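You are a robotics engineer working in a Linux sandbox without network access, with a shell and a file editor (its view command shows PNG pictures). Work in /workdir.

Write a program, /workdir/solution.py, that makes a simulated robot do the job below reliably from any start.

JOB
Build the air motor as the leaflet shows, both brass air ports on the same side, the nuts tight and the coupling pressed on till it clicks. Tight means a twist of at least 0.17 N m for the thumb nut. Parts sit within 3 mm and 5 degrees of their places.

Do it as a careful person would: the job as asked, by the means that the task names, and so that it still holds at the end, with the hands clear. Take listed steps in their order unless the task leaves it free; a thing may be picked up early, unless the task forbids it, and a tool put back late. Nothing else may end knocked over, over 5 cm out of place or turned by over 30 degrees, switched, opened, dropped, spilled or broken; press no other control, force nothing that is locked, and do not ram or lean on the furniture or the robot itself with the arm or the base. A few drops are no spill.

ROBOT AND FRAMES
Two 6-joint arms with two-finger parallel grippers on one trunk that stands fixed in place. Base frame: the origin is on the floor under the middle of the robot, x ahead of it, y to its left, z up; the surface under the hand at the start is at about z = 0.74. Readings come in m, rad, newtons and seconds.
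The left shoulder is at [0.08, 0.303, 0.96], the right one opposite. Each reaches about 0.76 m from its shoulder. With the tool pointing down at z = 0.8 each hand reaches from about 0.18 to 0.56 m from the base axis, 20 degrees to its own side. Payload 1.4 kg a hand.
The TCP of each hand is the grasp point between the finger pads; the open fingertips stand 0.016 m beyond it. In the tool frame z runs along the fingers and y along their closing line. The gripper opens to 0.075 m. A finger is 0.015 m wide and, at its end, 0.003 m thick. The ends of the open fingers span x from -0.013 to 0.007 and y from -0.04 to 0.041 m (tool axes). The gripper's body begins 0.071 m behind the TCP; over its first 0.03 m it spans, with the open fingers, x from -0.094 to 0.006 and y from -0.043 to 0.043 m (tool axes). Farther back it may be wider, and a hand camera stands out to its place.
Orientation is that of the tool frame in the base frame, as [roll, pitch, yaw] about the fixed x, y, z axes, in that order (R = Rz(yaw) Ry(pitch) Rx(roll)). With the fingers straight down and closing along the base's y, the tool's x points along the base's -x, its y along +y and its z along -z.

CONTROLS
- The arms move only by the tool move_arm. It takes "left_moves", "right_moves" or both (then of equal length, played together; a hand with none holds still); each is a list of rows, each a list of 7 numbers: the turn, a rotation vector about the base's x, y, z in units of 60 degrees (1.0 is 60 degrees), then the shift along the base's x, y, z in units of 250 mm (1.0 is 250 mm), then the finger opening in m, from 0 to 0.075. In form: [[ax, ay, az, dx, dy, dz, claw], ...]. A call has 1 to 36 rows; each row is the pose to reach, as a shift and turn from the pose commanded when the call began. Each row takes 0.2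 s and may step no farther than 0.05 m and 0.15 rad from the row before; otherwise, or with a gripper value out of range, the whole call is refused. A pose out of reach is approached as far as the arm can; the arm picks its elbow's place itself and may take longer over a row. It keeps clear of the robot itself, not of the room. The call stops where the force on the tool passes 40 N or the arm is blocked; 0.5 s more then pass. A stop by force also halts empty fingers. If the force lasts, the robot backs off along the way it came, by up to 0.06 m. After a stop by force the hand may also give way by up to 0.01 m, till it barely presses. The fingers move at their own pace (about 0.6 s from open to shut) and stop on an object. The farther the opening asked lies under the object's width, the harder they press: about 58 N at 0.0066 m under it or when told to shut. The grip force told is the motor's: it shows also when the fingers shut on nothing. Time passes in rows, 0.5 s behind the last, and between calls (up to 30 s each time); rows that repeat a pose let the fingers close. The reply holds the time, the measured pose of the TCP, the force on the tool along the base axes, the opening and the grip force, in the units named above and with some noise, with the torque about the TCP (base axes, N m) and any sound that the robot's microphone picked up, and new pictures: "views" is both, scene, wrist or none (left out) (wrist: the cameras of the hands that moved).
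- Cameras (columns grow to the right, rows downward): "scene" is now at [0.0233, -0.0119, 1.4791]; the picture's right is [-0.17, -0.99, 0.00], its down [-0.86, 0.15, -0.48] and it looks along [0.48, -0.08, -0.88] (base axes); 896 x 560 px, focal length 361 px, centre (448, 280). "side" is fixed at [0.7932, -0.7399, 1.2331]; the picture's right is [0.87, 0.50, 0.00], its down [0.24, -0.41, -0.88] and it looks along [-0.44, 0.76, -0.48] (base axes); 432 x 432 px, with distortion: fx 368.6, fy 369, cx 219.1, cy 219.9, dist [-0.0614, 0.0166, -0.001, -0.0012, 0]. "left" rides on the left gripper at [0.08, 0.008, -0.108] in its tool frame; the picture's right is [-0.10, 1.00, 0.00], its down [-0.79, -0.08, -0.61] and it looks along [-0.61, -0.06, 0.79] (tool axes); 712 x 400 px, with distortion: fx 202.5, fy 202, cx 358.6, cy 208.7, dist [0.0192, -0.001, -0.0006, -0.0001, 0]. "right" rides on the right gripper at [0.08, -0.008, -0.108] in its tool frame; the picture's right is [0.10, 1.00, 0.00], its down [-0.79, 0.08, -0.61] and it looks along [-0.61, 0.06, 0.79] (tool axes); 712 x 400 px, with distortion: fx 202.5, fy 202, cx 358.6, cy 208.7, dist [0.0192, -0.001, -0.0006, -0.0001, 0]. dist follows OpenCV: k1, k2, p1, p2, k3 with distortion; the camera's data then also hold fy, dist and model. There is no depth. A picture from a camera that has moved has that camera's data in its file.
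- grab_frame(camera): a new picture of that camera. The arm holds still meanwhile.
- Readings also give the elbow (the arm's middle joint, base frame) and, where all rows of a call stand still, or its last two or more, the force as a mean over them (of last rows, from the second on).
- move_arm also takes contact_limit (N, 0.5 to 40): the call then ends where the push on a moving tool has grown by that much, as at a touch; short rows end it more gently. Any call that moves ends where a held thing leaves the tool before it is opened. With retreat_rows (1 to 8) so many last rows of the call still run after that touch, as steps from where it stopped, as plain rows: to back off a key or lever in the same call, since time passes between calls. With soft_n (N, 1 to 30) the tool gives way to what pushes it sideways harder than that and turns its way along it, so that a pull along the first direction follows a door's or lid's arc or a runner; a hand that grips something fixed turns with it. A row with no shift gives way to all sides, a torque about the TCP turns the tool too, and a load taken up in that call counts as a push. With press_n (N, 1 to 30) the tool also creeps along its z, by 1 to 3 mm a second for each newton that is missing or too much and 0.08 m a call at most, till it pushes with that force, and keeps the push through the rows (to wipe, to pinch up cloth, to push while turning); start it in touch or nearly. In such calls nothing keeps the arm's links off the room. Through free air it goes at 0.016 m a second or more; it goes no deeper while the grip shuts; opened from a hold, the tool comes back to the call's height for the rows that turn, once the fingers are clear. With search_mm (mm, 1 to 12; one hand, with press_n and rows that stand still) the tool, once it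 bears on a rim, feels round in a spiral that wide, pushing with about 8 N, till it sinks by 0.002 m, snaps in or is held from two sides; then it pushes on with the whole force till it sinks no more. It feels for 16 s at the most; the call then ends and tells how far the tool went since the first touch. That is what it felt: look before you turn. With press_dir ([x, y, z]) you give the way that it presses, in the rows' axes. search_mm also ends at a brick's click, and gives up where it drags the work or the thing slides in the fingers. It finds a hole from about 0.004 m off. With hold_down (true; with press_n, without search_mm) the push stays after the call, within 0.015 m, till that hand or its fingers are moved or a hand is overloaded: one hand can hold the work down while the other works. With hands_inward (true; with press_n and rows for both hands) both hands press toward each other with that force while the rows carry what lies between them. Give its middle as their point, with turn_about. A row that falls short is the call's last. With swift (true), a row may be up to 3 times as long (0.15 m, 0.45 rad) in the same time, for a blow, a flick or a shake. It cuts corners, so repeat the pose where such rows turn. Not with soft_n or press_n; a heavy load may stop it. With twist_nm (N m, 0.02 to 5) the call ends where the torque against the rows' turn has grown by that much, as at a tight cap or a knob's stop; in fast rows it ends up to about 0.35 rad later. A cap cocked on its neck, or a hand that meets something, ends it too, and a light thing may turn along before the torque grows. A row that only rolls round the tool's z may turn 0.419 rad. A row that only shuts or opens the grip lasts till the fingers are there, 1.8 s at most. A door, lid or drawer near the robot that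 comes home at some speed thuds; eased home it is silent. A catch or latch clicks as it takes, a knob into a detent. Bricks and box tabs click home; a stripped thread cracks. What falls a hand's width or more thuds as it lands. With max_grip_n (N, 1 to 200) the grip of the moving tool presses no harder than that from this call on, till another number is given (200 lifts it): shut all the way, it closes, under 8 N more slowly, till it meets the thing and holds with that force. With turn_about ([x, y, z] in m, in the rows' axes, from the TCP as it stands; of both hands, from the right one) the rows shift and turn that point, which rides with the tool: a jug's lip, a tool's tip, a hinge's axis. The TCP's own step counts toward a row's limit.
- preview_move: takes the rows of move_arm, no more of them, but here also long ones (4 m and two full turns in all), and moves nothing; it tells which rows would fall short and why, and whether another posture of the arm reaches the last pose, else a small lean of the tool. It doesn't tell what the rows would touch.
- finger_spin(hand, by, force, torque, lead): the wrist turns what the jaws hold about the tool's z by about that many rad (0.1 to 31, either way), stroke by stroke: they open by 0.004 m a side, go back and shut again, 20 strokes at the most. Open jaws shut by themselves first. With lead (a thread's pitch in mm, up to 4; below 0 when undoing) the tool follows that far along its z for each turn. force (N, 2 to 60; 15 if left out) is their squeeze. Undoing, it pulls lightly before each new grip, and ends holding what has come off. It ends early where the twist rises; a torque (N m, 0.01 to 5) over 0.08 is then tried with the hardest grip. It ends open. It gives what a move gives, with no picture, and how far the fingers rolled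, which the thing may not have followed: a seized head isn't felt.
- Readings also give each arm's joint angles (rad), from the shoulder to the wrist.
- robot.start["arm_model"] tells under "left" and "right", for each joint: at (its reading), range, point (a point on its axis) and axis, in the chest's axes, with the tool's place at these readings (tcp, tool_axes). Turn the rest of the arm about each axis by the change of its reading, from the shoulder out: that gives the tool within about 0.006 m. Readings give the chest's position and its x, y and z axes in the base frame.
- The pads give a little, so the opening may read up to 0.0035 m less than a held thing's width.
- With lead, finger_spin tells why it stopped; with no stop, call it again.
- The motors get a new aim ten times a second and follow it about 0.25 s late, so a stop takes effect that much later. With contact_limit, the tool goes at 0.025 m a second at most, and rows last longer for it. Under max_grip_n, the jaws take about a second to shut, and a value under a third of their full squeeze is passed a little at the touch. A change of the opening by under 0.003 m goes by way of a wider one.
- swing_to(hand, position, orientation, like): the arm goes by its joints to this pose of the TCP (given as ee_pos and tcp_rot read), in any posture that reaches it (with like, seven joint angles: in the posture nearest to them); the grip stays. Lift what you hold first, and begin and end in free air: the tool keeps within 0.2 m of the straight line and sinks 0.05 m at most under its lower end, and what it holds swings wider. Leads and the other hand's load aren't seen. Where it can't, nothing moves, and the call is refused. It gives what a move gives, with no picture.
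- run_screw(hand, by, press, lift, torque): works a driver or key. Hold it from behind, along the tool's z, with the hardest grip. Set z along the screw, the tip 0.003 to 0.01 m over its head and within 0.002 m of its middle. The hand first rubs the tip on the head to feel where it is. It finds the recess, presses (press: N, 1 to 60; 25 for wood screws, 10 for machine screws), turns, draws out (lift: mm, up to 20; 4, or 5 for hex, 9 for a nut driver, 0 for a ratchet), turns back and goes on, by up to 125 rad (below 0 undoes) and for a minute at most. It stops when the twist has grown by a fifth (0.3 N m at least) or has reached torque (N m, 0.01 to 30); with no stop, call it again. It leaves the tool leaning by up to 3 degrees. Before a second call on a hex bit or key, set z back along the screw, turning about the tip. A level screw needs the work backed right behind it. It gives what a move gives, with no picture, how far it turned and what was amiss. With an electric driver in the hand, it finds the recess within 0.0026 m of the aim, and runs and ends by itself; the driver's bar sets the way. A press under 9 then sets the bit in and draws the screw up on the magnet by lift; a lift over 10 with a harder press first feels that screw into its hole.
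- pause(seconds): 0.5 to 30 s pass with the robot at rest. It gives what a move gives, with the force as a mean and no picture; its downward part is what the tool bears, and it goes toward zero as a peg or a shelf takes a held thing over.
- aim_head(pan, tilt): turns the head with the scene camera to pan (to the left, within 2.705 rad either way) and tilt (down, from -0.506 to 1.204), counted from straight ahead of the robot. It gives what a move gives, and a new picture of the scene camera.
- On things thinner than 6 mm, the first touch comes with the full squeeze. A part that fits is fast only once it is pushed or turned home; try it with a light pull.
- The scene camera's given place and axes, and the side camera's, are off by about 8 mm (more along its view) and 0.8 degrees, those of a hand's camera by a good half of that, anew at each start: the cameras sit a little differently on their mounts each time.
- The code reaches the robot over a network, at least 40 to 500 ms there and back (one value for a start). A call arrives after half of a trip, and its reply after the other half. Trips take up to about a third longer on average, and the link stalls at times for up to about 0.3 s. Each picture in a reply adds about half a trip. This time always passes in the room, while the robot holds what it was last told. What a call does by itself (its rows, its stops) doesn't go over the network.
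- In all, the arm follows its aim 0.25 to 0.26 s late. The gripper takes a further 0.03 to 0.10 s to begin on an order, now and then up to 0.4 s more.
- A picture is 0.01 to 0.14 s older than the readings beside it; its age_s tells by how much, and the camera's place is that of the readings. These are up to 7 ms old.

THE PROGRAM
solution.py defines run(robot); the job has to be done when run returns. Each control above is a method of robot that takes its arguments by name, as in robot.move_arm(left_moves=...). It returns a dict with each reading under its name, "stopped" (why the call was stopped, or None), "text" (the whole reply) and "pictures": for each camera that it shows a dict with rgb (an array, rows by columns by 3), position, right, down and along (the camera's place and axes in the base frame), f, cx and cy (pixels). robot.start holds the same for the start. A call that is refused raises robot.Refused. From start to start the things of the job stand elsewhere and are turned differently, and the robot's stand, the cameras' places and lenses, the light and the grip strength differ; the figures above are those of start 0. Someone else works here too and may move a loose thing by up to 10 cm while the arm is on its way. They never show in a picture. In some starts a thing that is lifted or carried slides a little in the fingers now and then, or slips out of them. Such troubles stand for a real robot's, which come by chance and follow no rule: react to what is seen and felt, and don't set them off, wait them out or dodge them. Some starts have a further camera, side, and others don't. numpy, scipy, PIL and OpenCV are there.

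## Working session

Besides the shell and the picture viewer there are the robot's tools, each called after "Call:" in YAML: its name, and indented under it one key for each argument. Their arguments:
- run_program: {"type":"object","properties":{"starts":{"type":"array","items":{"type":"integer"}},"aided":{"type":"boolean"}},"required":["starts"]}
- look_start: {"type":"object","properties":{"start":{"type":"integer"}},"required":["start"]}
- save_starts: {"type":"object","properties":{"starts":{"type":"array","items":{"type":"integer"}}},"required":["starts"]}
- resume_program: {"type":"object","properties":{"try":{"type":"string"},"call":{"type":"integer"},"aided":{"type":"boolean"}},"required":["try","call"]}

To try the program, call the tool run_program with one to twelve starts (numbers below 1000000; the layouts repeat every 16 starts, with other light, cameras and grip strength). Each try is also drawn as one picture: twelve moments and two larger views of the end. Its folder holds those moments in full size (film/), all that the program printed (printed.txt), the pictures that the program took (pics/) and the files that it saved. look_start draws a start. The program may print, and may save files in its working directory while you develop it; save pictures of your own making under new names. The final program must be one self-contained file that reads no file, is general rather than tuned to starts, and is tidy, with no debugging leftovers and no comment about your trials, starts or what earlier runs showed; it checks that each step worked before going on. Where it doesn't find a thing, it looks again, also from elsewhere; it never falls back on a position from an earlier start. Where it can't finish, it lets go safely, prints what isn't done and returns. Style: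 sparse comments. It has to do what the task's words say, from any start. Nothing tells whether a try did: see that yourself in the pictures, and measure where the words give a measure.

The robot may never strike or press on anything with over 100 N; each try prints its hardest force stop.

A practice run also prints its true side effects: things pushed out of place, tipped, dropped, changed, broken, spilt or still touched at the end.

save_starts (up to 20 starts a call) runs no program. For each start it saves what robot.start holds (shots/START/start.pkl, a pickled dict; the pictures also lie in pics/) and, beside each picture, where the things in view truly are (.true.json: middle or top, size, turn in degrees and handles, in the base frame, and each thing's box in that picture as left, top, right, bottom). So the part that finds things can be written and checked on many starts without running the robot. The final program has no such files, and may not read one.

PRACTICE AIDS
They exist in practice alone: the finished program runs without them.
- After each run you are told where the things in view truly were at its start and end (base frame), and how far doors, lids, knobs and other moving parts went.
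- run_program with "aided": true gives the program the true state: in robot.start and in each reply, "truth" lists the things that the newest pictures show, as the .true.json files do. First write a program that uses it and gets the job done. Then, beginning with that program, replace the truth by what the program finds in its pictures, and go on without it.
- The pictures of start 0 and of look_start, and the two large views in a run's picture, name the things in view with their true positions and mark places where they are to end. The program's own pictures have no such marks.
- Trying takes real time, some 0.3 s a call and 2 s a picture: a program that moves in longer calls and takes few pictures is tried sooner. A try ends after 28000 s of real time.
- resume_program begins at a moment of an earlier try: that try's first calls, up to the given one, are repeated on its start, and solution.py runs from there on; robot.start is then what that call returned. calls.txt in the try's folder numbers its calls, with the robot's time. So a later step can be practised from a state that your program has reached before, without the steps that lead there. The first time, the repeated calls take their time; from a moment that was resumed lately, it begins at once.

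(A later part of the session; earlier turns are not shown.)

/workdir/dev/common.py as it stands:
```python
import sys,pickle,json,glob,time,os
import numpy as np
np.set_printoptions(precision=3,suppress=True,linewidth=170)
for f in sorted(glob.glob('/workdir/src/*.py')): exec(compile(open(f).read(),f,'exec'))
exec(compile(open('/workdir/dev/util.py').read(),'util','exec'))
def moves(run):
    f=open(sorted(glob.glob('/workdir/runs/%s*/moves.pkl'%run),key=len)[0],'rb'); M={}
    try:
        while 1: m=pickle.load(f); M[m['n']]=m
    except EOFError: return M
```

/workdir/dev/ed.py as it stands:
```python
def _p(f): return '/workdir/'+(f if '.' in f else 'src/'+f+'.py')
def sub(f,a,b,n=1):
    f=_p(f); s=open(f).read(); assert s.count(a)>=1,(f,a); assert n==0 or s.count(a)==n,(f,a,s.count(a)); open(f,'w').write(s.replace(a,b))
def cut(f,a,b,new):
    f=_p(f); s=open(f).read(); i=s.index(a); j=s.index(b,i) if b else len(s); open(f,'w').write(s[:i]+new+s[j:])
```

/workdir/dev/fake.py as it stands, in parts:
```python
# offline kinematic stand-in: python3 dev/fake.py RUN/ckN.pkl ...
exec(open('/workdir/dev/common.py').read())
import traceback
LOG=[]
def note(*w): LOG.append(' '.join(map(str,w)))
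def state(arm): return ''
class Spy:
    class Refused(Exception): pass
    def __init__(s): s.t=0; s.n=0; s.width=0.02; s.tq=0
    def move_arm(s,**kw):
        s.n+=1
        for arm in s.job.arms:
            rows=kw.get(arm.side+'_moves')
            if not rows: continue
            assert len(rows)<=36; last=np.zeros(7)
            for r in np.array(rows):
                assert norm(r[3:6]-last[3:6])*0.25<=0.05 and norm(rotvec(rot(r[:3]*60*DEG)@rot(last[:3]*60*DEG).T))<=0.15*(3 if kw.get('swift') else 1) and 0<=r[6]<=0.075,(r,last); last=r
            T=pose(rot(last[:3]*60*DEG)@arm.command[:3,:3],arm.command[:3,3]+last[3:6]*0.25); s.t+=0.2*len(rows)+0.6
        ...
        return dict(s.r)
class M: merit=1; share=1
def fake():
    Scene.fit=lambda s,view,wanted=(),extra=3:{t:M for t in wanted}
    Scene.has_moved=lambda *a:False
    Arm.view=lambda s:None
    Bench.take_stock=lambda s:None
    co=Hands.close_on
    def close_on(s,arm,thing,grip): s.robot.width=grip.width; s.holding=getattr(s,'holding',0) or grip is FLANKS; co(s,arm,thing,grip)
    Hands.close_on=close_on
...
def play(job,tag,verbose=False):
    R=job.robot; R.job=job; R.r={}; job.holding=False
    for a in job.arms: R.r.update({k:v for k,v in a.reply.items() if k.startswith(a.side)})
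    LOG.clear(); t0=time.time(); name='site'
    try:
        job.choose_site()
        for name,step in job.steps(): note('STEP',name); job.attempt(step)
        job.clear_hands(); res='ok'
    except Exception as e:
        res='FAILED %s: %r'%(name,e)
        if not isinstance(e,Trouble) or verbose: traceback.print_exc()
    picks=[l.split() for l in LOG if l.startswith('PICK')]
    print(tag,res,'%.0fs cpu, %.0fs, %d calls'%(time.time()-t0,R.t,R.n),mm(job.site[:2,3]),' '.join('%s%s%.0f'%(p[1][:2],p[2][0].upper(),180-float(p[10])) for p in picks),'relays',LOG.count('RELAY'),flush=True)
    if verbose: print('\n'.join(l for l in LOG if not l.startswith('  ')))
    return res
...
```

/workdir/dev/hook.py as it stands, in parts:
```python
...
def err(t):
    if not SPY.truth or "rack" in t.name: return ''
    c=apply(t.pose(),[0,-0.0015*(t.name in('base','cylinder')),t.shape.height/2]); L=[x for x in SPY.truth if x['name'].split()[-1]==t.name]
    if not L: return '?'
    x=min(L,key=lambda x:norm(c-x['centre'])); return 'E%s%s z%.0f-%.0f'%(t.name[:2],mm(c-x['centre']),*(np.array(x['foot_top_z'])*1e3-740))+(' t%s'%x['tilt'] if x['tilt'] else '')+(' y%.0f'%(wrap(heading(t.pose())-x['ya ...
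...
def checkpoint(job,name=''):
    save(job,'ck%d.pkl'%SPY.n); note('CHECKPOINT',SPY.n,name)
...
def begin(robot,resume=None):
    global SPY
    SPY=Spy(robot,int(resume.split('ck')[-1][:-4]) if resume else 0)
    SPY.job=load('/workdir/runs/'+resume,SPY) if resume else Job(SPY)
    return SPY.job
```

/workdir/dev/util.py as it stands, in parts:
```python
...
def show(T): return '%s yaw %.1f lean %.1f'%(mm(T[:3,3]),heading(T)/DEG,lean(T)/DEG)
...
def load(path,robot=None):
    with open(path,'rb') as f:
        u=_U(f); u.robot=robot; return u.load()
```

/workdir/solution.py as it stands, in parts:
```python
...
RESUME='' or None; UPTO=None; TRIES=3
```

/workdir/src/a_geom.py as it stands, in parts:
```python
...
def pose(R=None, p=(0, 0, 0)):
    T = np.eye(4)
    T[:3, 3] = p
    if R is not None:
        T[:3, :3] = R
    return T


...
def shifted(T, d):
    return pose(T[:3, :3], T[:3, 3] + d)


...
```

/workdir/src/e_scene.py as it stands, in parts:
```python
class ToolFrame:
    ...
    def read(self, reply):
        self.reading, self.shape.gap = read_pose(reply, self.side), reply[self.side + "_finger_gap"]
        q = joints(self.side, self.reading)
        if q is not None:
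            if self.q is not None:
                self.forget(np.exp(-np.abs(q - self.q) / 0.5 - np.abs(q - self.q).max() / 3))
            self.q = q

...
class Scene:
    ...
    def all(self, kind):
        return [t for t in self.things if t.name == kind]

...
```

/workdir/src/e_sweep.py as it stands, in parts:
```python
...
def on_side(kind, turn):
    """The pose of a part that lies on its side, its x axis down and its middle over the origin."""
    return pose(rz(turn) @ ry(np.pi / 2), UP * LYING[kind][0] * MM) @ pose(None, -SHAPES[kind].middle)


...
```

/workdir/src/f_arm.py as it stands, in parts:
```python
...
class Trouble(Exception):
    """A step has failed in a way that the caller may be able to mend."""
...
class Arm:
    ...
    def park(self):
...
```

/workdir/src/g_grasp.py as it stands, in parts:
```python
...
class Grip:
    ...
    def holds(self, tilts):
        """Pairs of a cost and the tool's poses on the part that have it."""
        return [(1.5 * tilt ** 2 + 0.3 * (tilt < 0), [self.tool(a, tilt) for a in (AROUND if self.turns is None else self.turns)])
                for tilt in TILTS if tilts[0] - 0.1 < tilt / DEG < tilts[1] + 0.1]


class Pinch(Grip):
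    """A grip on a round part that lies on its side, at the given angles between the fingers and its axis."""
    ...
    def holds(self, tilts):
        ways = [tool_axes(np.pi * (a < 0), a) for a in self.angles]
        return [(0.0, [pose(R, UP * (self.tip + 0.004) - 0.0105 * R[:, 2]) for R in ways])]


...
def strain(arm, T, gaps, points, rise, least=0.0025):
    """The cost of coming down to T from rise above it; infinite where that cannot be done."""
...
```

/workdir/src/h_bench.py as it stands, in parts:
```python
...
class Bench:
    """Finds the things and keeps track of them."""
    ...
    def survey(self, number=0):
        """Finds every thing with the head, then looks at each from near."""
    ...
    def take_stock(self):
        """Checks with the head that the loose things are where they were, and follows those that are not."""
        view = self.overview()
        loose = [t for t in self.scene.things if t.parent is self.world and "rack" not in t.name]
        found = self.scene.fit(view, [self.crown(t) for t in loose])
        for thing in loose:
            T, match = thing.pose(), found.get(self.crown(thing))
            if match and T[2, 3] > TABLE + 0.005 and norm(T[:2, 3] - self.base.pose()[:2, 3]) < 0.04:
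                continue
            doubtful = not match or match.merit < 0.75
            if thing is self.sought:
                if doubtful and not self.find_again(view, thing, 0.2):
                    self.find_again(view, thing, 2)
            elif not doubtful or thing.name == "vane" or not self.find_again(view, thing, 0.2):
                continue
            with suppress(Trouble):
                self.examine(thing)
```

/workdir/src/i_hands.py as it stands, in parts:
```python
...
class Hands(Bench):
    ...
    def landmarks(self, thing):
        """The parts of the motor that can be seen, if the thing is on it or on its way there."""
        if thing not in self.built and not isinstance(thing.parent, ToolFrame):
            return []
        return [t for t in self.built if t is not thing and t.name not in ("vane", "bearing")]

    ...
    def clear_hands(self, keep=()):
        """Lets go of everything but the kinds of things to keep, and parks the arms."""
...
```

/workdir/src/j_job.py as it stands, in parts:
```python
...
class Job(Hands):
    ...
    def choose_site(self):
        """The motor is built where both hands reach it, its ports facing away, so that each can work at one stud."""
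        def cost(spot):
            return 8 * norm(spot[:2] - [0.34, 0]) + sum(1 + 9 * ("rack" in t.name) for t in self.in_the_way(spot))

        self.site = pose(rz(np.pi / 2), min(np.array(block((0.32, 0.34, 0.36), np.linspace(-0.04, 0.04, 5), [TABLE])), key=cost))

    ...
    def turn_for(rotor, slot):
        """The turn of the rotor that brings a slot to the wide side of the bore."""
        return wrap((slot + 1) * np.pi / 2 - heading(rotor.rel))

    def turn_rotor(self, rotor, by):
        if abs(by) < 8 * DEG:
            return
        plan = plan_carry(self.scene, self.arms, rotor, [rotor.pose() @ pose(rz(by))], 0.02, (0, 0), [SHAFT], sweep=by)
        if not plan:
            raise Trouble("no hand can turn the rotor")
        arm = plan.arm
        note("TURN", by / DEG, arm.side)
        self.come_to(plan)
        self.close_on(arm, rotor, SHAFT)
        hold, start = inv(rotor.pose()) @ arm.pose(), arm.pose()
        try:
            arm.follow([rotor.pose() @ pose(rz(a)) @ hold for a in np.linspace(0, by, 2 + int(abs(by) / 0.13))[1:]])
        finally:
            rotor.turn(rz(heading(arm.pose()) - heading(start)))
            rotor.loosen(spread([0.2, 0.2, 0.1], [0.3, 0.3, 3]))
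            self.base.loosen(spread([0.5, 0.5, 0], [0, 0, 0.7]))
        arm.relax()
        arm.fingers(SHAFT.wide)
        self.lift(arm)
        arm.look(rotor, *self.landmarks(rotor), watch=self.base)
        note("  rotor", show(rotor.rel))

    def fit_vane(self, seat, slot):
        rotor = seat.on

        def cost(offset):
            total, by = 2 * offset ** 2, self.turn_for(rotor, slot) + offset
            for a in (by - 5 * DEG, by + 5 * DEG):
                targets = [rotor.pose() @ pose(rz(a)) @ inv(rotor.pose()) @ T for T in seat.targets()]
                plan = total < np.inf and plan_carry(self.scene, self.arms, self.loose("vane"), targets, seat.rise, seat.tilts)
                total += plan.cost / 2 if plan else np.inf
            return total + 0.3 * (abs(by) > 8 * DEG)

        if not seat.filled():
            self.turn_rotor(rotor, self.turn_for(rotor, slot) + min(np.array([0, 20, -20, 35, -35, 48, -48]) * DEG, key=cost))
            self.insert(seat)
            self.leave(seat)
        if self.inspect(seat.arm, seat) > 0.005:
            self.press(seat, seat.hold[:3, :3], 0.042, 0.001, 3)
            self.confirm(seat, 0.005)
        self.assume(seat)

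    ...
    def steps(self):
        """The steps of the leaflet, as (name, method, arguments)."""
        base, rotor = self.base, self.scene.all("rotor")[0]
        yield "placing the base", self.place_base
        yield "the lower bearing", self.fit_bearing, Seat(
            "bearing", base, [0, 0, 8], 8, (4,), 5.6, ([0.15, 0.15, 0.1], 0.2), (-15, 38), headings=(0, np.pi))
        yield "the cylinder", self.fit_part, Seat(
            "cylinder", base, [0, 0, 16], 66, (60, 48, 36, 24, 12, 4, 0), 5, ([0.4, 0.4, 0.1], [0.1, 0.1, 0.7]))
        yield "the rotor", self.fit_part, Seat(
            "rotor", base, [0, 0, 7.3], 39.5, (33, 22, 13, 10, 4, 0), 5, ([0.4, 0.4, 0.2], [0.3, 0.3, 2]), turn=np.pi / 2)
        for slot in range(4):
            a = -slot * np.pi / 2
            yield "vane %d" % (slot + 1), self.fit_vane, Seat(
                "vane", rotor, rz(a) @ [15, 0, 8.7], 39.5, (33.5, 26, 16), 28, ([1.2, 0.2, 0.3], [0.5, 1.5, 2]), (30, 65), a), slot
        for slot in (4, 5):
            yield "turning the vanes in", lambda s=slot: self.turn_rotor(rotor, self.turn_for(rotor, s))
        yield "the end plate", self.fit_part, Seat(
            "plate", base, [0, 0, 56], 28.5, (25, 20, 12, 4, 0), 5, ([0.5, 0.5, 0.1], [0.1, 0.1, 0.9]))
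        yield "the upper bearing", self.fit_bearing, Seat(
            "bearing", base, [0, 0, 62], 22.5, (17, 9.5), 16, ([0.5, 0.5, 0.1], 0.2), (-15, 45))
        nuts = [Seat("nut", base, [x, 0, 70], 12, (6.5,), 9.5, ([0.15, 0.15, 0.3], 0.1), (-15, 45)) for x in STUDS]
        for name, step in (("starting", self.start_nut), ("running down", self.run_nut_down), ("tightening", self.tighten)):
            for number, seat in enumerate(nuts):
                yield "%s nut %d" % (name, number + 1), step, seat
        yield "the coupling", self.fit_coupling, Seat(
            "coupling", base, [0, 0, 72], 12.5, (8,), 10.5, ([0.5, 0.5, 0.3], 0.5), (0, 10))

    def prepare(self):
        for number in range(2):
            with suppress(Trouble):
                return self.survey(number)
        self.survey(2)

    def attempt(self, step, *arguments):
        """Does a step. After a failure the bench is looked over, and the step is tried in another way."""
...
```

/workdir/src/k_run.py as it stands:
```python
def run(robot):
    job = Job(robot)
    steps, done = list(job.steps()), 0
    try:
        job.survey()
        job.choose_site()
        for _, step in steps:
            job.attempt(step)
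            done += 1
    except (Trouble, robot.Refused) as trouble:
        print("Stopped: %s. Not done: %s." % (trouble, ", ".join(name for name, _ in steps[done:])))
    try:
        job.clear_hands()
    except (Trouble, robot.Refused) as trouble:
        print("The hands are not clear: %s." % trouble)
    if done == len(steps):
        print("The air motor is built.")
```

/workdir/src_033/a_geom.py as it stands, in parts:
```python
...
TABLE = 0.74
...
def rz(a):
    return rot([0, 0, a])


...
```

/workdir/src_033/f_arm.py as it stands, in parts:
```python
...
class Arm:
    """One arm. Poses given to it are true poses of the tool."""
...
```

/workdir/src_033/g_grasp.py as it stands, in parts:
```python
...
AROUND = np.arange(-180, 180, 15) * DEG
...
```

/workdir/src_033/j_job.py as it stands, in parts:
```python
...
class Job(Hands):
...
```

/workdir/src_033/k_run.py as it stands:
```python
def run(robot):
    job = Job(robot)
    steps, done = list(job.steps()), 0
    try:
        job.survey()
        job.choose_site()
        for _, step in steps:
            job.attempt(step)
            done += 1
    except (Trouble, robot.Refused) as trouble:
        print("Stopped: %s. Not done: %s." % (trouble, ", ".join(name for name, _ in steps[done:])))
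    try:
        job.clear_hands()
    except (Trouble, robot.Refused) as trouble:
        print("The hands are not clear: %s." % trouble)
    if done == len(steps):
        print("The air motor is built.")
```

```bash
cd /workdir; grep -A12 "lower coupling" runs/033_start{21,31}/dev.log | cut -c19-140; python3 - <<'E'
exec(open('/workdir/dev/ed.py').read())
sub('j_job','''            yield "turning the vanes in", lambda s=slot: self.turn_rotor(rotor, self.turn_for(rotor, s))''','''            yield "turning the vanes in", self.turn_rotor, rotor, slot''')
sub('j_job','''    def turn_rotor(self, rotor, by):
        if abs''','''    def turn_rotor(self, rotor, slot, offset=0.0):
        by = self.turn_for(rotor, slot) + offset
        if abs''')
sub('j_job','self.turn_rotor(rotor, self.turn_for(rotor, slot) + min(','self.turn_rotor(rotor, slot, min(')
sub('j_job','as (name, method, arguments)','each as its name, a method and the arguments')
sub('i_hands','return [t for t in self.built if t is not thing','return [t for t in self.built[::-1] if t is not thing')
sub('j_job','''            with suppress(Trouble):
                return self.survey(number)
        self.survey(2)
''','''            with suppress(Trouble):
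                self.survey(number)
                break
        else:
            self.survey(2)
        self.choose_site()
''')
open('/workdir/src/k_run.py','w').write('''def run(robot):
    job, todo = Job(robot), [("the whole motor",)]
    try:
        job.prepare()
        todo = list(job.steps())
        while todo:
            job.attempt(*todo[0][1:])
            todo.pop(0)
    except Exception as trouble:
        print("Stopped, since %s. Not done: %s." % (trouble, ", ".join(step[0] for step in todo)))
    try:
        job.attempt_clear()
    except Exception as trouble:
        print("The hands are not clear, since %s." % trouble)
    if not todo:
        print("The air motor is built.")
''')
sub('k_run','''    try:
        job.attempt_clear()
    except Exception as trouble:
        print("The hands are not clear, since %s." % trouble)
''','''    for last in (False, False, True):
        try:
            job.clear_hands()
            break
        except Exception as trouble:
            if last:
                print("The hands are not clear, since %s." % trouble)
''')
open('/workdir/dev/full.py','w').write('''import traceback
def run(robot):
    start=int(os.getcwd().split('start')[-1]) if 'start' in os.getcwd() else -1
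    job=begin(robot,RESUME)
    try:
        if not RESUME:
            job.done=0; job.prepare(); job.todo=list(job.steps()); checkpoint(job,'survey')
            for t in job.scene.things: note('   ',t.name,show(t.pose()),'port %.0f'%t.port,err(t))
        for name,*step in job.todo[job.done:UPTO]:
            note('STEP',name)
            job.attempt(*step); job.done+=1; checkpoint(job,'after '+name)
        job.clear_hands(); note('DONE'); print('DONE')
    except Exception as e:
        note('FAILED',traceback.format_exc()); print('FAILED at',job.done,repr(e))
''')
sub('dev/fake.py',"for name,step in job.steps(): note('STEP',name); job.attempt(step)","for name,*step in job.steps(): note('STEP',name); job.attempt(*step)")
sub('dev/fake.py',"    R=job.robot; R.job=job;","    upgrade(job); R=job.robot; R.job=job;")
sub('dev/fake.py',"class M: merit","""    def pause(s,**kw): return dict(s.r)
    def swing_to(s,hand,position,orientation): s.r[hand+'_ee_pos']=np.array(position); s.r[hand+'_tcp_rot']=np.array(orientation); return dict(s.r)
def upgrade(job):
    job.base=job.scene.all('base')[0]; job.sought=None
    for a in job.arms: a.adrift=False; a.failures=[]
    for t in job.scene.things: t.parent=t.parent or job.world
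class M: merit""")
sub('dev/fake.py',"co(s,arm,thing,grip)","co(arm,thing,grip)")
E
nproc; CK=$(ls runs/030_start3/ck31.pkl runs/030_start6/ck27.pkl runs/030_start9/ck35.pkl runs/030_start10/ck26.pkl runs/030_start13/ck30.pkl runs/031_start1/ck32.pkl runs/031_start12/ck26.pkl runs/032_start2/ck23.pkl runs/032_start4/ck26.pkl runs/032_start5/ck25.pkl runs/032_start7/ck34.pkl runs/032_start8/ck24.pkl runs/032_start11/ck32.pkl runs/032_start14/ck25.pkl runs/032_start15/ck29.pkl); echo $CK > dev/cks.txt; time (cat dev/cks.txt | tr ' ' '\n' | OMP_NUM_THREADS=1 xargs -P 4 -n 1 python3 dev/fake.py 2>&1 | tail -40)
```

```text
ev.log: 818 1731.8   lower coupling 8.5 [-0.1, -0.2, 10.3] read-cmd [-0.6, 0.4, 2.9] F [0.7, -0.3, 1.6] Tq [-0.03, 0.07, 0
ev.log- 819 1733.2   push 4 8.4 read-cmd [4.0, -2.4, 11.3] F [-0.8, 2.3, 4.9] Tq [-0.06, 0.04, -0.05] gap 0.0207
ev.log- 820 1734.6   push 7 5.5 read-cmd [7.7, -4.5, 18.0] F [0.3, 0.0, 6.9] Tq [-0.01, 0.11, 0.01] gap 0.0207
ev.log- 821 1736.0   push 10 3.7 read-cmd [11.4, -6.9, 26.5] F [1.3, -3.1, 10.5] Tq [0.01, 0.1, 0.02] gap 0.0207
ev.log- 822 1737.5   <move_arm> ['heard: snap']
ev.log- 822 1737.5   push 13 -0.7 read-cmd [15.5, -8.5, 31.2] F [2.1, -1.7, 10.8] Tq [0.01, 0.02, 0.05] gap 0.0207
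ev.log- 823 1738.9   push 16 -1.7 read-cmd [19.3, -11.7, 39.1] F [1.2, -1.3, 15.4] Tq [-0.05, 0.01, 0.05] gap 0.0207
ev.log- 830 1746.2   look l 1.0s coup* 0.69/0.54/0 nut* 0.87/0.92/1 plat* 0.79/0.29/0 nut* 0.80/0.82/1 vane 0.71/0.59/2 MI
ev.log- 830 1746.2 INSPECT coupling True [0.1, -0.4, 0.2] yaw -74.9 lean 0.1
ev.log- 830 1746.2 CHECKPOINT 830 after the coupling
ev.log- 834 1756.5 DONE

ev.log: 815 1470.0   lower coupling 8.5 [0.4, 0.3, 10.5] read-cmd [1.0, 1.9, 1.7] F [-0.7, 0.7, 0.5] Tq [-0.02, -0.02, -0.
ev.log- 816 1474.8   wiggle 2.0 [0.0, 0.7, 8.1] read-cmd [3.4, -0.2, 4.3] F [1.3, -1.1, 1.7] Tq [0.01, -0.02, -0.02] gap 0
ev.log- 817 1476.0   push 4 7.3 read-cmd [5.3, -2.9, 11.7] F [0.7, -0.2, 3.8] Tq [0.04, 0.08, -0.02] gap 0.0209
ev.log- 818 1477.1   push 7 4.9 read-cmd [8.2, -6.5, 18.0] F [0.4, 0.8, 6.2] Tq [0.02, 0.03, -0.02] gap 0.0209
ev.log- 819 1478.3   push 10 3.1 read-cmd [12.1, -10.0, 26.2] F [-0.5, 0.1, 11.0] Tq [0.02, 0.08, 0.0] gap 0.0209
ev.log- 820 1479.5   <move_arm> ['heard: snap']
ev.log- 820 1479.5   push 13 -1.5 read-cmd [14.8, -14.4, 30.8] F [-1.4, 1.1, 11.2] Tq [0.02, 0.11, 0.01] gap 0.0209
ev.log- 821 1480.7   push 16 -1.9 read-cmd [19.2, -18.0, 39.0] F [0.6, -1.1, 15.2] Tq [0.01, 0.13, 0.02] gap 0.0209
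ev.log- 828 1486.4   look l 1.2s plat* 0.87/0.37/1 nut* 0.92/0.94/0 coup* 0.73/0.53/1 nut* 0.87/0.68/0 cyli* 0.62/0.08/0 v
ev.log- 828 1486.4 INSPECT coupling True [0.0, -0.2, 0.8] yaw 179.9 lean 1.5
ev.log- 828 1486.4 CHECKPOINT 828 after the coupling
ev.log- 832 1495.5 DONE
2
030_start10 ok 71s cpu, 1074s, 560 calls [340.0, 0.0] baL0 beL0 cyL1 roL0 vaR60 vaR60 vaR62 vaR64 plL0 beL0 nuR20 nuL30 coL10 relays 0
030_start6 ok 75s cpu, 1047s, 550 calls [360.0, -40.0] baL38 beL0 cyL10 roL0 vaR30 vaR30 vaR30 vaR30 plR0 beL0 nuR0 nuR20 coR0 relays 0
030_start3 ok 80s cpu, 1089s, 578 calls [340.0, -20.0] baL0 beL20 cyR10 roL0 vaR30 vaR30 vaR30 vaR30 plR0 beL28 nuR0 nuR10 coL52 coL0 relays 1
030_start13 ok 85s cpu, 1057s, 550 calls [340.0, 0.0] baL10 beL28 cyL0 roL30 vaR30 vaR30 vaR30 vaR30 plR0 beL0 nuR20 nuR20 coL0 relays 0
030_start9 ok 82s cpu, 1081s, 564 calls [340.0, 0.0] baR10 beL20 cyR0 roL30 vaR30 vaR30 vaR30 vaR30 plR0 beL0 nuR10 nuR0 coL0 relays 0
032_start11 ok 82s cpu, 1063s, 562 calls [340.0, 0.0] baR0 beL0 cyL0 roL20 vaR30 vaR30 vaR30 vaR30 plR30 beL0 nuL10 nuR10 coL0 relays 0
031_start12 ok 87s cpu, 1063s, 553 calls [340.0, 0.0] baR38 beL0 cyR0 roL0 vaR30 vaR30 vaR30 vaR30 plR0 beL10 nuR30 nuR20 coL10 relays 0
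031_start1 ok 101s cpu, 1084s, 567 calls [320.0, -40.0] baL38 beL0 cyL10 roL0 vaR30 vaR30 vaR30 vaR30 plR0 beL27 nuR10 nuL20 coL30 coL10 relays 1
032_start14 ok 73s cpu, 1048s, 549 calls [340.0, -20.0] baL10 beL0 cyL0 roL0 vaR30 vaR30 vaR30 vaR30 plR0 beL0 nuR10 nuR10 coL0 relays 0
032_start2 ok 81s cpu, 1096s, 576 calls [340.0, 0.0] plL0 baL10 beL0 cyL10 roL20 vaR30 vaR30 vaR30 vaR30 plL0 beL0 nuR0 nuL38 coL0 relays 0
032_start15 ok 86s cpu, 1085s, 567 calls [340.0, 0.0] plR0 baL10 beL0 cyL10 roL0 vaR30 vaR30 vaR30 vaR30 plR0 beL18 nuL10 nuR30 coL10 relays 0
032_start4 ok 81s cpu, 1065s, 551 calls [340.0, 0.0] baR38 beL0 cyL0 roL0 vaR30 vaR30 vaR30 vaR30 plR0 beL0 nuR0 nuR10 coL0 relays 0
032_start5 ok 67s cpu, 1049s, 549 calls [340.0, 0.0] baL0 beL0 cyL1 roL0 vaR30 vaR30 vaR38 vaR30 plR10 beL0 nuL38 nuL20 coL0 relays 0
032_start7 ok 55s cpu, 1067s, 565 calls [340.0, 0.0] baL38 beL0 cyL20 roL0 vaR30 vaR30 vaR30 vaR30 plR0 beL0 nuR10 nuR20 coL45 coL0 relays 1
032_start8 ok 52s cpu, 1062s, 551 calls [320.0, 0.0] baL0 beL0 cyR0 roL20 vaR30 vaR30 vaR30 vaR30 plR0 beL0 nuR0 nuR30 coL0 relays 0
real	5m12.378s
user	10m15.424s
sys	0m2.012s
```

```bash
cd /workdir; sed -i 's/(33.5, 26, 16), 28/(33.5, 26, 20), 28/' src/j_job.py; cat > dev/chaos.py <<'E'
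src=open('/workdir/dev/fake.py').read().split("if __name__")[0]; exec(src)
TRIES=8
rng=np.random.default_rng(int(sys.argv[2])); _pl=Arm.play
def pl(s,*a,**k):
    r=_pl(s,*a,**k)
    if rng.random()<1/45: raise Trouble('chaos in '+' < '.join(f.name for f in traceback.extract_stack()[-2:-9:-1]))
    return r
Arm.play=pl
def stock(s):
    for a in s.arms: a.park()
Bench.take_stock=stock
Bench.examine=lambda s,t:None
play(load(sys.argv[1],Spy()),'chaos')
print('\n'.join(l[:1500 if 'Traceback' in l else 150] for l in LOG if l.startswith(('STEP','TROUBLE'))))
E
(OMP_NUM_THREADS=1 python3 dev/chaos.py runs/030_start6/ck27.pkl 1 > /tmp/ch1.txt 2>&1 &  OMP_NUM_THREADS=1 python3 dev/chaos.py runs/032_start7/ck34.pkl 2 > /tmp/ch2.txt 2>&1; wait); cat /tmp/ch1.txt /tmp/ch2.txt
```

```text
chaos FAILED the coupling: Trouble('chaos in follow < relax < clear_hands < play < <module>') 46s cpu, 1185s, 623 calls [360.0, -40.0] baL38 beL0 cyL10 cyL0 roL0 roL0 vaR30 vaR30 vaR30 vaR30 vaR30 plR0 beL0 nuR0 nuR20 coR0 relays 0
STEP placing the base
STEP the lower bearing
STEP the cylinder
TROUBLE Trouble('chaos in follow < line < sink < lower < insert < fit_part < attempt') 
STEP the rotor
TROUBLE Trouble('chaos in follow < line < sink < line_up < insert < fit_part < attempt') 
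STEP vane 1
STEP vane 2
STEP vane 3
TROUBLE Trouble('chaos in follow < relax < turn_rotor < fit_vane < attempt < play < <module>') 
TROUBLE Trouble('chaos in follow < line < sink < come_to < pick < fetch < carry_to') 
STEP vane 4
STEP turning the vanes in
STEP turning the vanes in
TROUBLE Trouble('chaos in follow < line < sink < come_to < turn_rotor < attempt < play') 
TROUBLE Trouble('chaos in follow < line < sink < come_to < turn_rotor < attempt < play') 
STEP the end plate
STEP the upper bearing
TROUBLE Trouble('chaos in follow < line < sink < press < fit_bearing < attempt < play') 
STEP starting nut 1
STEP starting nut 2
STEP running down nut 1
STEP running down nut 2
TROUBLE Trouble('chaos in follow < line < grip_nut < stroke < run_nut_down < attempt < play') 
TROUBLE Trouble('chaos in fingers < close_on < close_on < grip_nut < stroke < run_nut_down < attempt') 
TROUBLE Trouble('chaos in follow < lift < clear_hands < attempt < play < <module>') 
STEP tightening nut 1
STEP tightening nut 2
STEP the coupling
chaos ok 44s cpu, 1373s, 733 calls [340.0, 0.0] baL38 beL0 cyL20 cyL2 cyL0 cyL0 roL0 roL0 vaR30 vaR30 vaR0 vaR30 vaR0 vaR30 plR0 beL0 beL0 nuR0 nuR20 coL45 coL0 relays 1
STEP placing the base
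STEP the lower bearing
STEP the cylinder
TROUBLE Trouble('chaos in fingers < release < leave < fit_part < attempt < play < <module>') 
TROUBLE Trouble('chaos in follow < line < sink < lower < insert < fit_part < attempt') 
TROUBLE Trouble('chaos in follow < travel < set_down < put_away < clear_hands < attempt < play') 
TROUBLE Trouble('chaos in follow < line < sink < lower < insert < fit_part < attempt') 
STEP the rotor
TROUBLE Trouble('chaos in follow < travel < carry_to < insert < fit_part < attempt < play') 
STEP vane 1
STEP vane 2
TROUBLE Trouble('chaos in follow < line < sink < come_to < turn_rotor < fit_vane < attempt') 
TROUBLE Trouble('chaos in follow < line < sink < line_up < insert < fit_vane < attempt') 
STEP vane 3
TROUBLE Trouble('chaos in follow < line < sink < lower < insert < fit_vane < attempt') 
STEP vane 4
STEP turning the vanes in
STEP turning the vanes in
STEP the end plate
STEP the upper bearing
TROUBLE Trouble('chaos in follow < line < sink < come_to < pick < fetch < carry_to') 
TROUBLE Trouble('chaos in fingers < clear_hands < attempt < play < <module>') 
STEP starting nut 1
STEP starting nut 2
STEP running down nut 1
TROUBLE Trouble('chaos in fingers < free_nut < stroke < run_nut_down < attempt < play < <module>') 
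TROUBLE Trouble('chaos in follow < roll < grip_nut < stroke < run_nut_down < attempt < play') 
STEP running down nut 2
TROUBLE Trouble('chaos in follow < line < grip_nut < stroke < run_nut_down < attempt < play') 
STEP tightening nut 1
STEP tightening nut 2
STEP the coupling
TROUBLE Trouble('chaos in follow < lift < set_down < move < set_aside < fetch < carry_to') 
```

```bash
cd /workdir; cat > /tmp/lie.py <<'E'
src=open('/workdir/dev/fake.py').read().split("if __name__")[0]; exec(src)
job=load('runs/032_start8/ck24.pkl',Spy()); upgrade(job); job.choose_site(); sc=job.scene
kind=sys.argv[1]
t=sc.all(kind)[0]; sc.things=[t]
g=Pinch(kind,(52,57,62,-42,-36,-30)); H=g.holds(None)[0][1]; pts=np.array([[0,0,0.]])
for arm in job.arms[:1]:
    print('placing (angle: number of headings ok)')
    for x in (0.28,0.32,0.36,0.40,0.44,0.48,0.52):
        print(x,' | '.join(' '.join('%d'%sum(strain(arm,pose(rz(a),[x,y,TABLE])@h,[g.narrow],pts,0.025,-0.001)<9 for a in AROUND) for h in H) for y in (0.1,0.2,0.3,0.4)))
print('picking: per axis heading 0..345; P=+ grip, N=- grip, B both; second row: relay pinch')
g2=Pinch(kind,(90,110,70,130,-90,-70,-110,-50)); H2=g2.holds(None)[0][1]
for x in (0.3,0.38,0.46,0.54,0.6,0.66,0.72):
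    rows=[]
    for y in (0,0.15,0.3,0.45):
        s=''
        for a in AROUND:
            T=shifted(on_side(kind,a),[x,y,TABLE]); ok=[any(strain(arm,T@h,[g.wide],pts,0.025)<9 for arm in job.arms) for h in H]
            s+='.PNB'[any(ok[:3])+2*any(ok[3:])] if any(ok) else '.r'[any(strain(arm,T@h,[g.wide],pts,0.025)<9 for arm in job.arms for h in H2)]
        rows.append(s)
    print(x,' '.join(rows))
E
python3 /tmp/lie.py nut; python3 /tmp/lie.py rotor | head -8
```

```text
placing (angle: number of headings ok)
0.28 5 5 0 11 16 16 | 4 3 0 18 17 17 | 4 2 0 19 19 19 | 3 3 0 18 19 18
0.32 7 7 0 12 14 18 | 7 5 0 15 18 18 | 6 6 0 19 19 19 | 6 5 0 16 18 18
0.36 12 11 0 10 11 13 | 12 11 0 12 14 18 | 11 11 0 14 18 19 | 12 11 0 12 14 18
0.4 13 11 0 8 8 10 | 12 11 0 11 11 12 | 11 11 0 11 12 14 | 12 11 0 10 10 12
0.44 13 12 0 7 8 8 | 13 11 0 8 8 10 | 13 11 0 8 10 10 | 13 11 0 8 8 10
0.48 12 12 0 6 6 7 | 13 12 0 6 8 8 | 13 11 0 7 8 8 | 13 12 0 7 8 8
0.52 12 12 0 5 5 5 | 13 12 0 6 6 6 | 13 12 0 6 6 7 | 13 12 0 6 6 6
picking: per axis heading 0..345; P=+ grip, N=- grip, B both; second row: relay pinch
0.3 PPPPBBNBBBPPPPPBBBBBBBPP PPPPBBBBBBBPPPPPBBBBNNrP rrrPBBPPPPPPPPPPPPPBBBrr rrrNNBBBPPPPPPPPPPPPPBPP
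0.38 NBBBBNNBBBPrrrPBBBNBBBBB BNBBBBBBBPrrPPPPPBBBNNNB NNNBBBBPPPPPPPPPPPBBBBNN NNNNNBBBPPPPPrrPPPPPBBBN
0.46 NNBBNNNBBrrrrrrrBBNNNBBN NNBBBBBBrrrrrrrPPBBBNNNN NNNNBBBPPrrrrrrrPPBBBNNN NNNNNBBBPPrrrrrrrrPBBBNN
0.54 NNBNNNBrrrrrrrrrrrBNNNBN NNNBBNrrrrrrrrrrrBBBNNNN NNNNBBBrrrrrrrrrrrBBBNNN NNNNNBBBrrrrrrrrrrrrBBNN
0.6 NNNNNN..rrrrrrrrrr.NNNNN NNNB...rrrrrrrrr...BNNNN NNNNBB.rrrrrrrrrrr.BBNNN NNNNNB...rrrrrrrrr...BNN
0.66 NNNN.................NNN NNN......rrrrrr.....NNNN NNNNN....rrrrrrr....PNNN NNNNN......rrrrr......NN
0.72 ........................ N.....................NN NNN...................NN NNN.....................
placing (angle: number of headings ok)
0.28 5 5 0 11 14 16 | 4 3 0 18 17 17 | 4 2 0 19 19 19 | 3 3 0 18 19 18
0.32 7 7 0 12 12 16 | 7 5 0 14 18 18 | 6 6 0 18 19 19 | 6 5 0 15 18 18
0.36 12 11 0 10 11 13 | 12 11 0 12 14 18 | 11 11 0 14 16 19 | 12 11 0 12 14 18
0.4 13 11 0 8 8 10 | 12 11 0 10 11 12 | 11 11 0 11 12 14 | 12 11 0 9 10 12
0.44 13 12 0 6 8 8 | 13 11 0 8 8 10 | 13 11 0 8 10 10 | 13 11 0 8 8 10
0.48 12 12 0 6 6 7 | 13 12 0 6 8 8 | 13 11 0 7 8 8 | 13 12 0 6 7 8
0.52 12 12 0 5 5 5 | 12 12 0 6 6 6 | 13 12 0 6 6 6 | 13 12 0 6 6 6
```

```bash
cd /workdir && ls && wc -l src/*.py && cat dev/mk.sh && cat dev/full.py && cat dev/hook.py
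```

```text
__pycache__
dev
pics
runs
shots
solution.py
src
src_033
src_old0
src_old1
start0
w
   178 src/a_geom.py
   221 src/b_shapes.py
   218 src/c_vision.py
   115 src/d_filter.py
   215 src/e_scene.py
   106 src/e_sweep.py
   224 src/f_arm.py
   112 src/g_grasp.py
   199 src/h_bench.py
   224 src/i_hands.py
   444 src/j_job.py
    19 src/k_run.py
  2275 total
#!/bin/bash
# usage: mk.sh experiment.py [resume] [upto] [tries]
cd /workdir; for f in src/[a-j]*.py dev/util.py dev/hook.py "$1"; do cat $f; echo; echo; done > solution.py
echo "RESUME='${2}' or None; UPTO=${3:-None}; TRIES=${4:-3}" >> solution.py
python3 -m py_compile solution.py && echo built
import traceback
def run(robot):
    start=int(os.getcwd().split('start')[-1]) if 'start' in os.getcwd() else -1
    job=begin(robot,RESUME)
    try:
        if not RESUME:
            job.done=0; job.prepare(); job.todo=list(job.steps()); checkpoint(job,'survey')
            for t in job.scene.things: note('   ',t.name,show(t.pose()),'port %.0f'%t.port,err(t))
        for name,*step in job.todo[job.done:UPTO]:
            note('STEP',name)
            job.attempt(*step); job.done+=1; checkpoint(job,'after '+name)
        job.clear_hands(); note('DONE'); print('DONE')
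    except Exception as e:
        note('FAILED',traceback.format_exc()); print('FAILED at',job.done,repr(e))
# ---- dev hook
np.set_printoptions(precision=3,suppress=True,linewidth=170)
_log=open('dev.log','a',buffering=1)
_tl=open('truth.jsonl','a',buffering=1); RING=[]
class Spy:
    def __init__(s,robot,n=0): s.r=robot; s.n=n; s.start=robot.start; s.Refused=robot.Refused; s.clock=0; s.truth=None; s.all={}
    def __getattr__(s,k):
        f=getattr(s.r,k)
        def g(**kw):
            r=f(**kw); s.n+=1; s.clock=r.get('clock',s.clock); s.truth=r.get('truth',s.truth); s.all.update({(t['name'],*np.round(t['centre'][:2],2)):t for t in r.get('truth',[])})
            if r.get('truth'): print(json.dumps([s.n,s.clock,[[t['name'].split()[-1],t['centre'],t.get('yaw'),t.get('tilt'),t['foot_top_z']] for t in r['truth']]]),file=_tl)
            extra=[l for l in r['text'].split('\n') if not l.startswith(('left_','right_','clock','chest','head','left joints','right joints','truth'))]
            if k!='grab_frame' and (extra or r['stopped']): note('  <%s>'%k,extra)
            return r
        return g
SPY=None
def note(*w):
    print('%4d %6.1f'%(SPY.n,SPY.clock),*w,file=_log)
    if w[0] in ('TROUBLE','FAILED'):
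        for n,b in RING: open('v%04d.pkl'%n,'wb').write(b)
        RING.clear(); checkpoint(SPY.job,'trouble')
_fit=Scene.fit
def err(t):
    if not SPY.truth or "rack" in t.name: return ''
    c=apply(t.pose(),[0,-0.0015*(t.name in('base','cylinder')),t.shape.height/2]); L=[x for x in SPY.truth if x['name'].split()[-1]==t.name]
    if not L: return '?'
    x=min(L,key=lambda x:norm(c-x['centre'])); return 'E%s%s z%.0f-%.0f'%(t.name[:2],mm(c-x['centre']),*(np.array(x['foot_top_z'])*1e3-740))+(' t%s'%x['tilt'] if x['tilt'] else '')+(' y%.0f'%(wrap(heading(t.pose())-x['yaw']*DEG,t.shape.period)/DEG) if t.shape.period else '')
def _spyfit(s,view,wanted=(),extra=3):
    kw=dict(extra=extra)
    snap=io.BytesIO(); _P(snap).dump((s,view,wanted,kw)); open('v%04d.pkl'%SPY.n,'wb').write(snap.getvalue()) if SNAP else 0
    RING.append((SPY.n,snap.getvalue())); del RING[:-5]
    t0=time.time(); before=view.camera.pose(); rel={t:inv(before)@t.pose() for t in wanted}; found=_fit(s,view,wanted,**kw); after=view.camera.pose()
    outs=[Outline(view,t,s.things+s.tools) for t in dict.fromkeys([*found,*wanted])]
    note('  look',getattr(view.camera.parent,'side','head')[0],'%.1fs'%(time.time()-t0),' '.join('%s%s %.2f/%.2f/%.0f'%(t.name[:4],'*'*(t in wanted),m.share,m.tint,m.surprise) for t,m in found.items()),'MISS' if set(wanted)-set(found) else '',*[t.name for t in wanted if t not in found],
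         *['| d%s %s'%(t.name[:3],f6(twist(rel[t],inv(after)@t.pose()))) for t in wanted[:1]],*[err(t) for t in wanted[:2]])
    cv2.imwrite('raw%04d.png'%SPY.n,view.rgb[...,::-1]) if SNAP else 0; cv2.imwrite('o%04d.jpg'%SPY.n,draw(view,[(o,o.rel) for o in outs if len(o.P)]),[1,90])
    return found
Scene.fit=_spyfit
SNAP=False
_play=Arm.play
def _spyplay(s,commands,opening=None,**kw):
    r=_play(s,commands,opening,**kw)
    with open('moves.pkl','ab') as f: pickle.dump(dict(n=SPY.n,side=s.side,cmd=s.command,read=s.tool.reading,F=r[s.side+'_wrist_force'],Tq=r[s.side+'_torque'],held=s.held and s.held.name,kw=kw,true=s.pose()),f)
    return r
Arm.play=_spyplay
def checkpoint(job,name=''):
    save(job,'ck%d.pkl'%SPY.n); note('CHECKPOINT',SPY.n,name)
def from_truth(job,T):
    sc=job.scene
    for n in 'base cylinder plate rotor nut coupling bearing vane'.split():
        for t in T.get(n,[]):
            Tt=pose(rz(t['yaw']*DEG),[*t['centre'][:2],t['foot_top_z'][0]])
            if n in('base','cylinder'): Tt=Tt@pose(None,[0,0.0015,0])
            sc.add(n,Tt,spread([0.6,0.6,0.05 if n not in('bearing','vane') else 0.3],[0.05,0.05,0.5 if SHAPES[n].period else 0.01] if n!='vane' else [1.5,1,1]))
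    v=np.mean([t['centre'] for t in T['vane']],0); a=rz(T['vane'][0]['yaw']*DEG)
    sc.add('vane rack',pose(a,[*v[:2],0.74]),spread([1,1,0.05],[0.05,0.05,0.5]))
    b=np.mean([t['centre'] for t in T['bearing']],0)
    sc.add('bearing rack',pose(a,np.r_[b[:2],0.74]+a@[0,0.03,0]),spread([1,1,0.05],[0.05,0.05,0.5]))
    sc.walls=np.array([[0.71+0.6*z,y,0.74+z] for z in np.arange(0,0.27,0.02) for y in np.arange(-0.2,0.2,0.02)])
def state(arm): 
    r=arm.reply; s=arm.side
    return 'read-cmd %s F %s Tq %s gap %.4f'%(mm(arm.tool.reading[:3,3]-arm.command[:3,3]),r[s+'_wrist_force'],r[s+'_torque'],r[s+'_finger_gap'])
def begin(robot,resume=None):
    global SPY
    SPY=Spy(robot,int(resume.split('ck')[-1][:-4]) if resume else 0)
    SPY.job=load('/workdir/runs/'+resume,SPY) if resume else Job(SPY)
    return SPY.job
```

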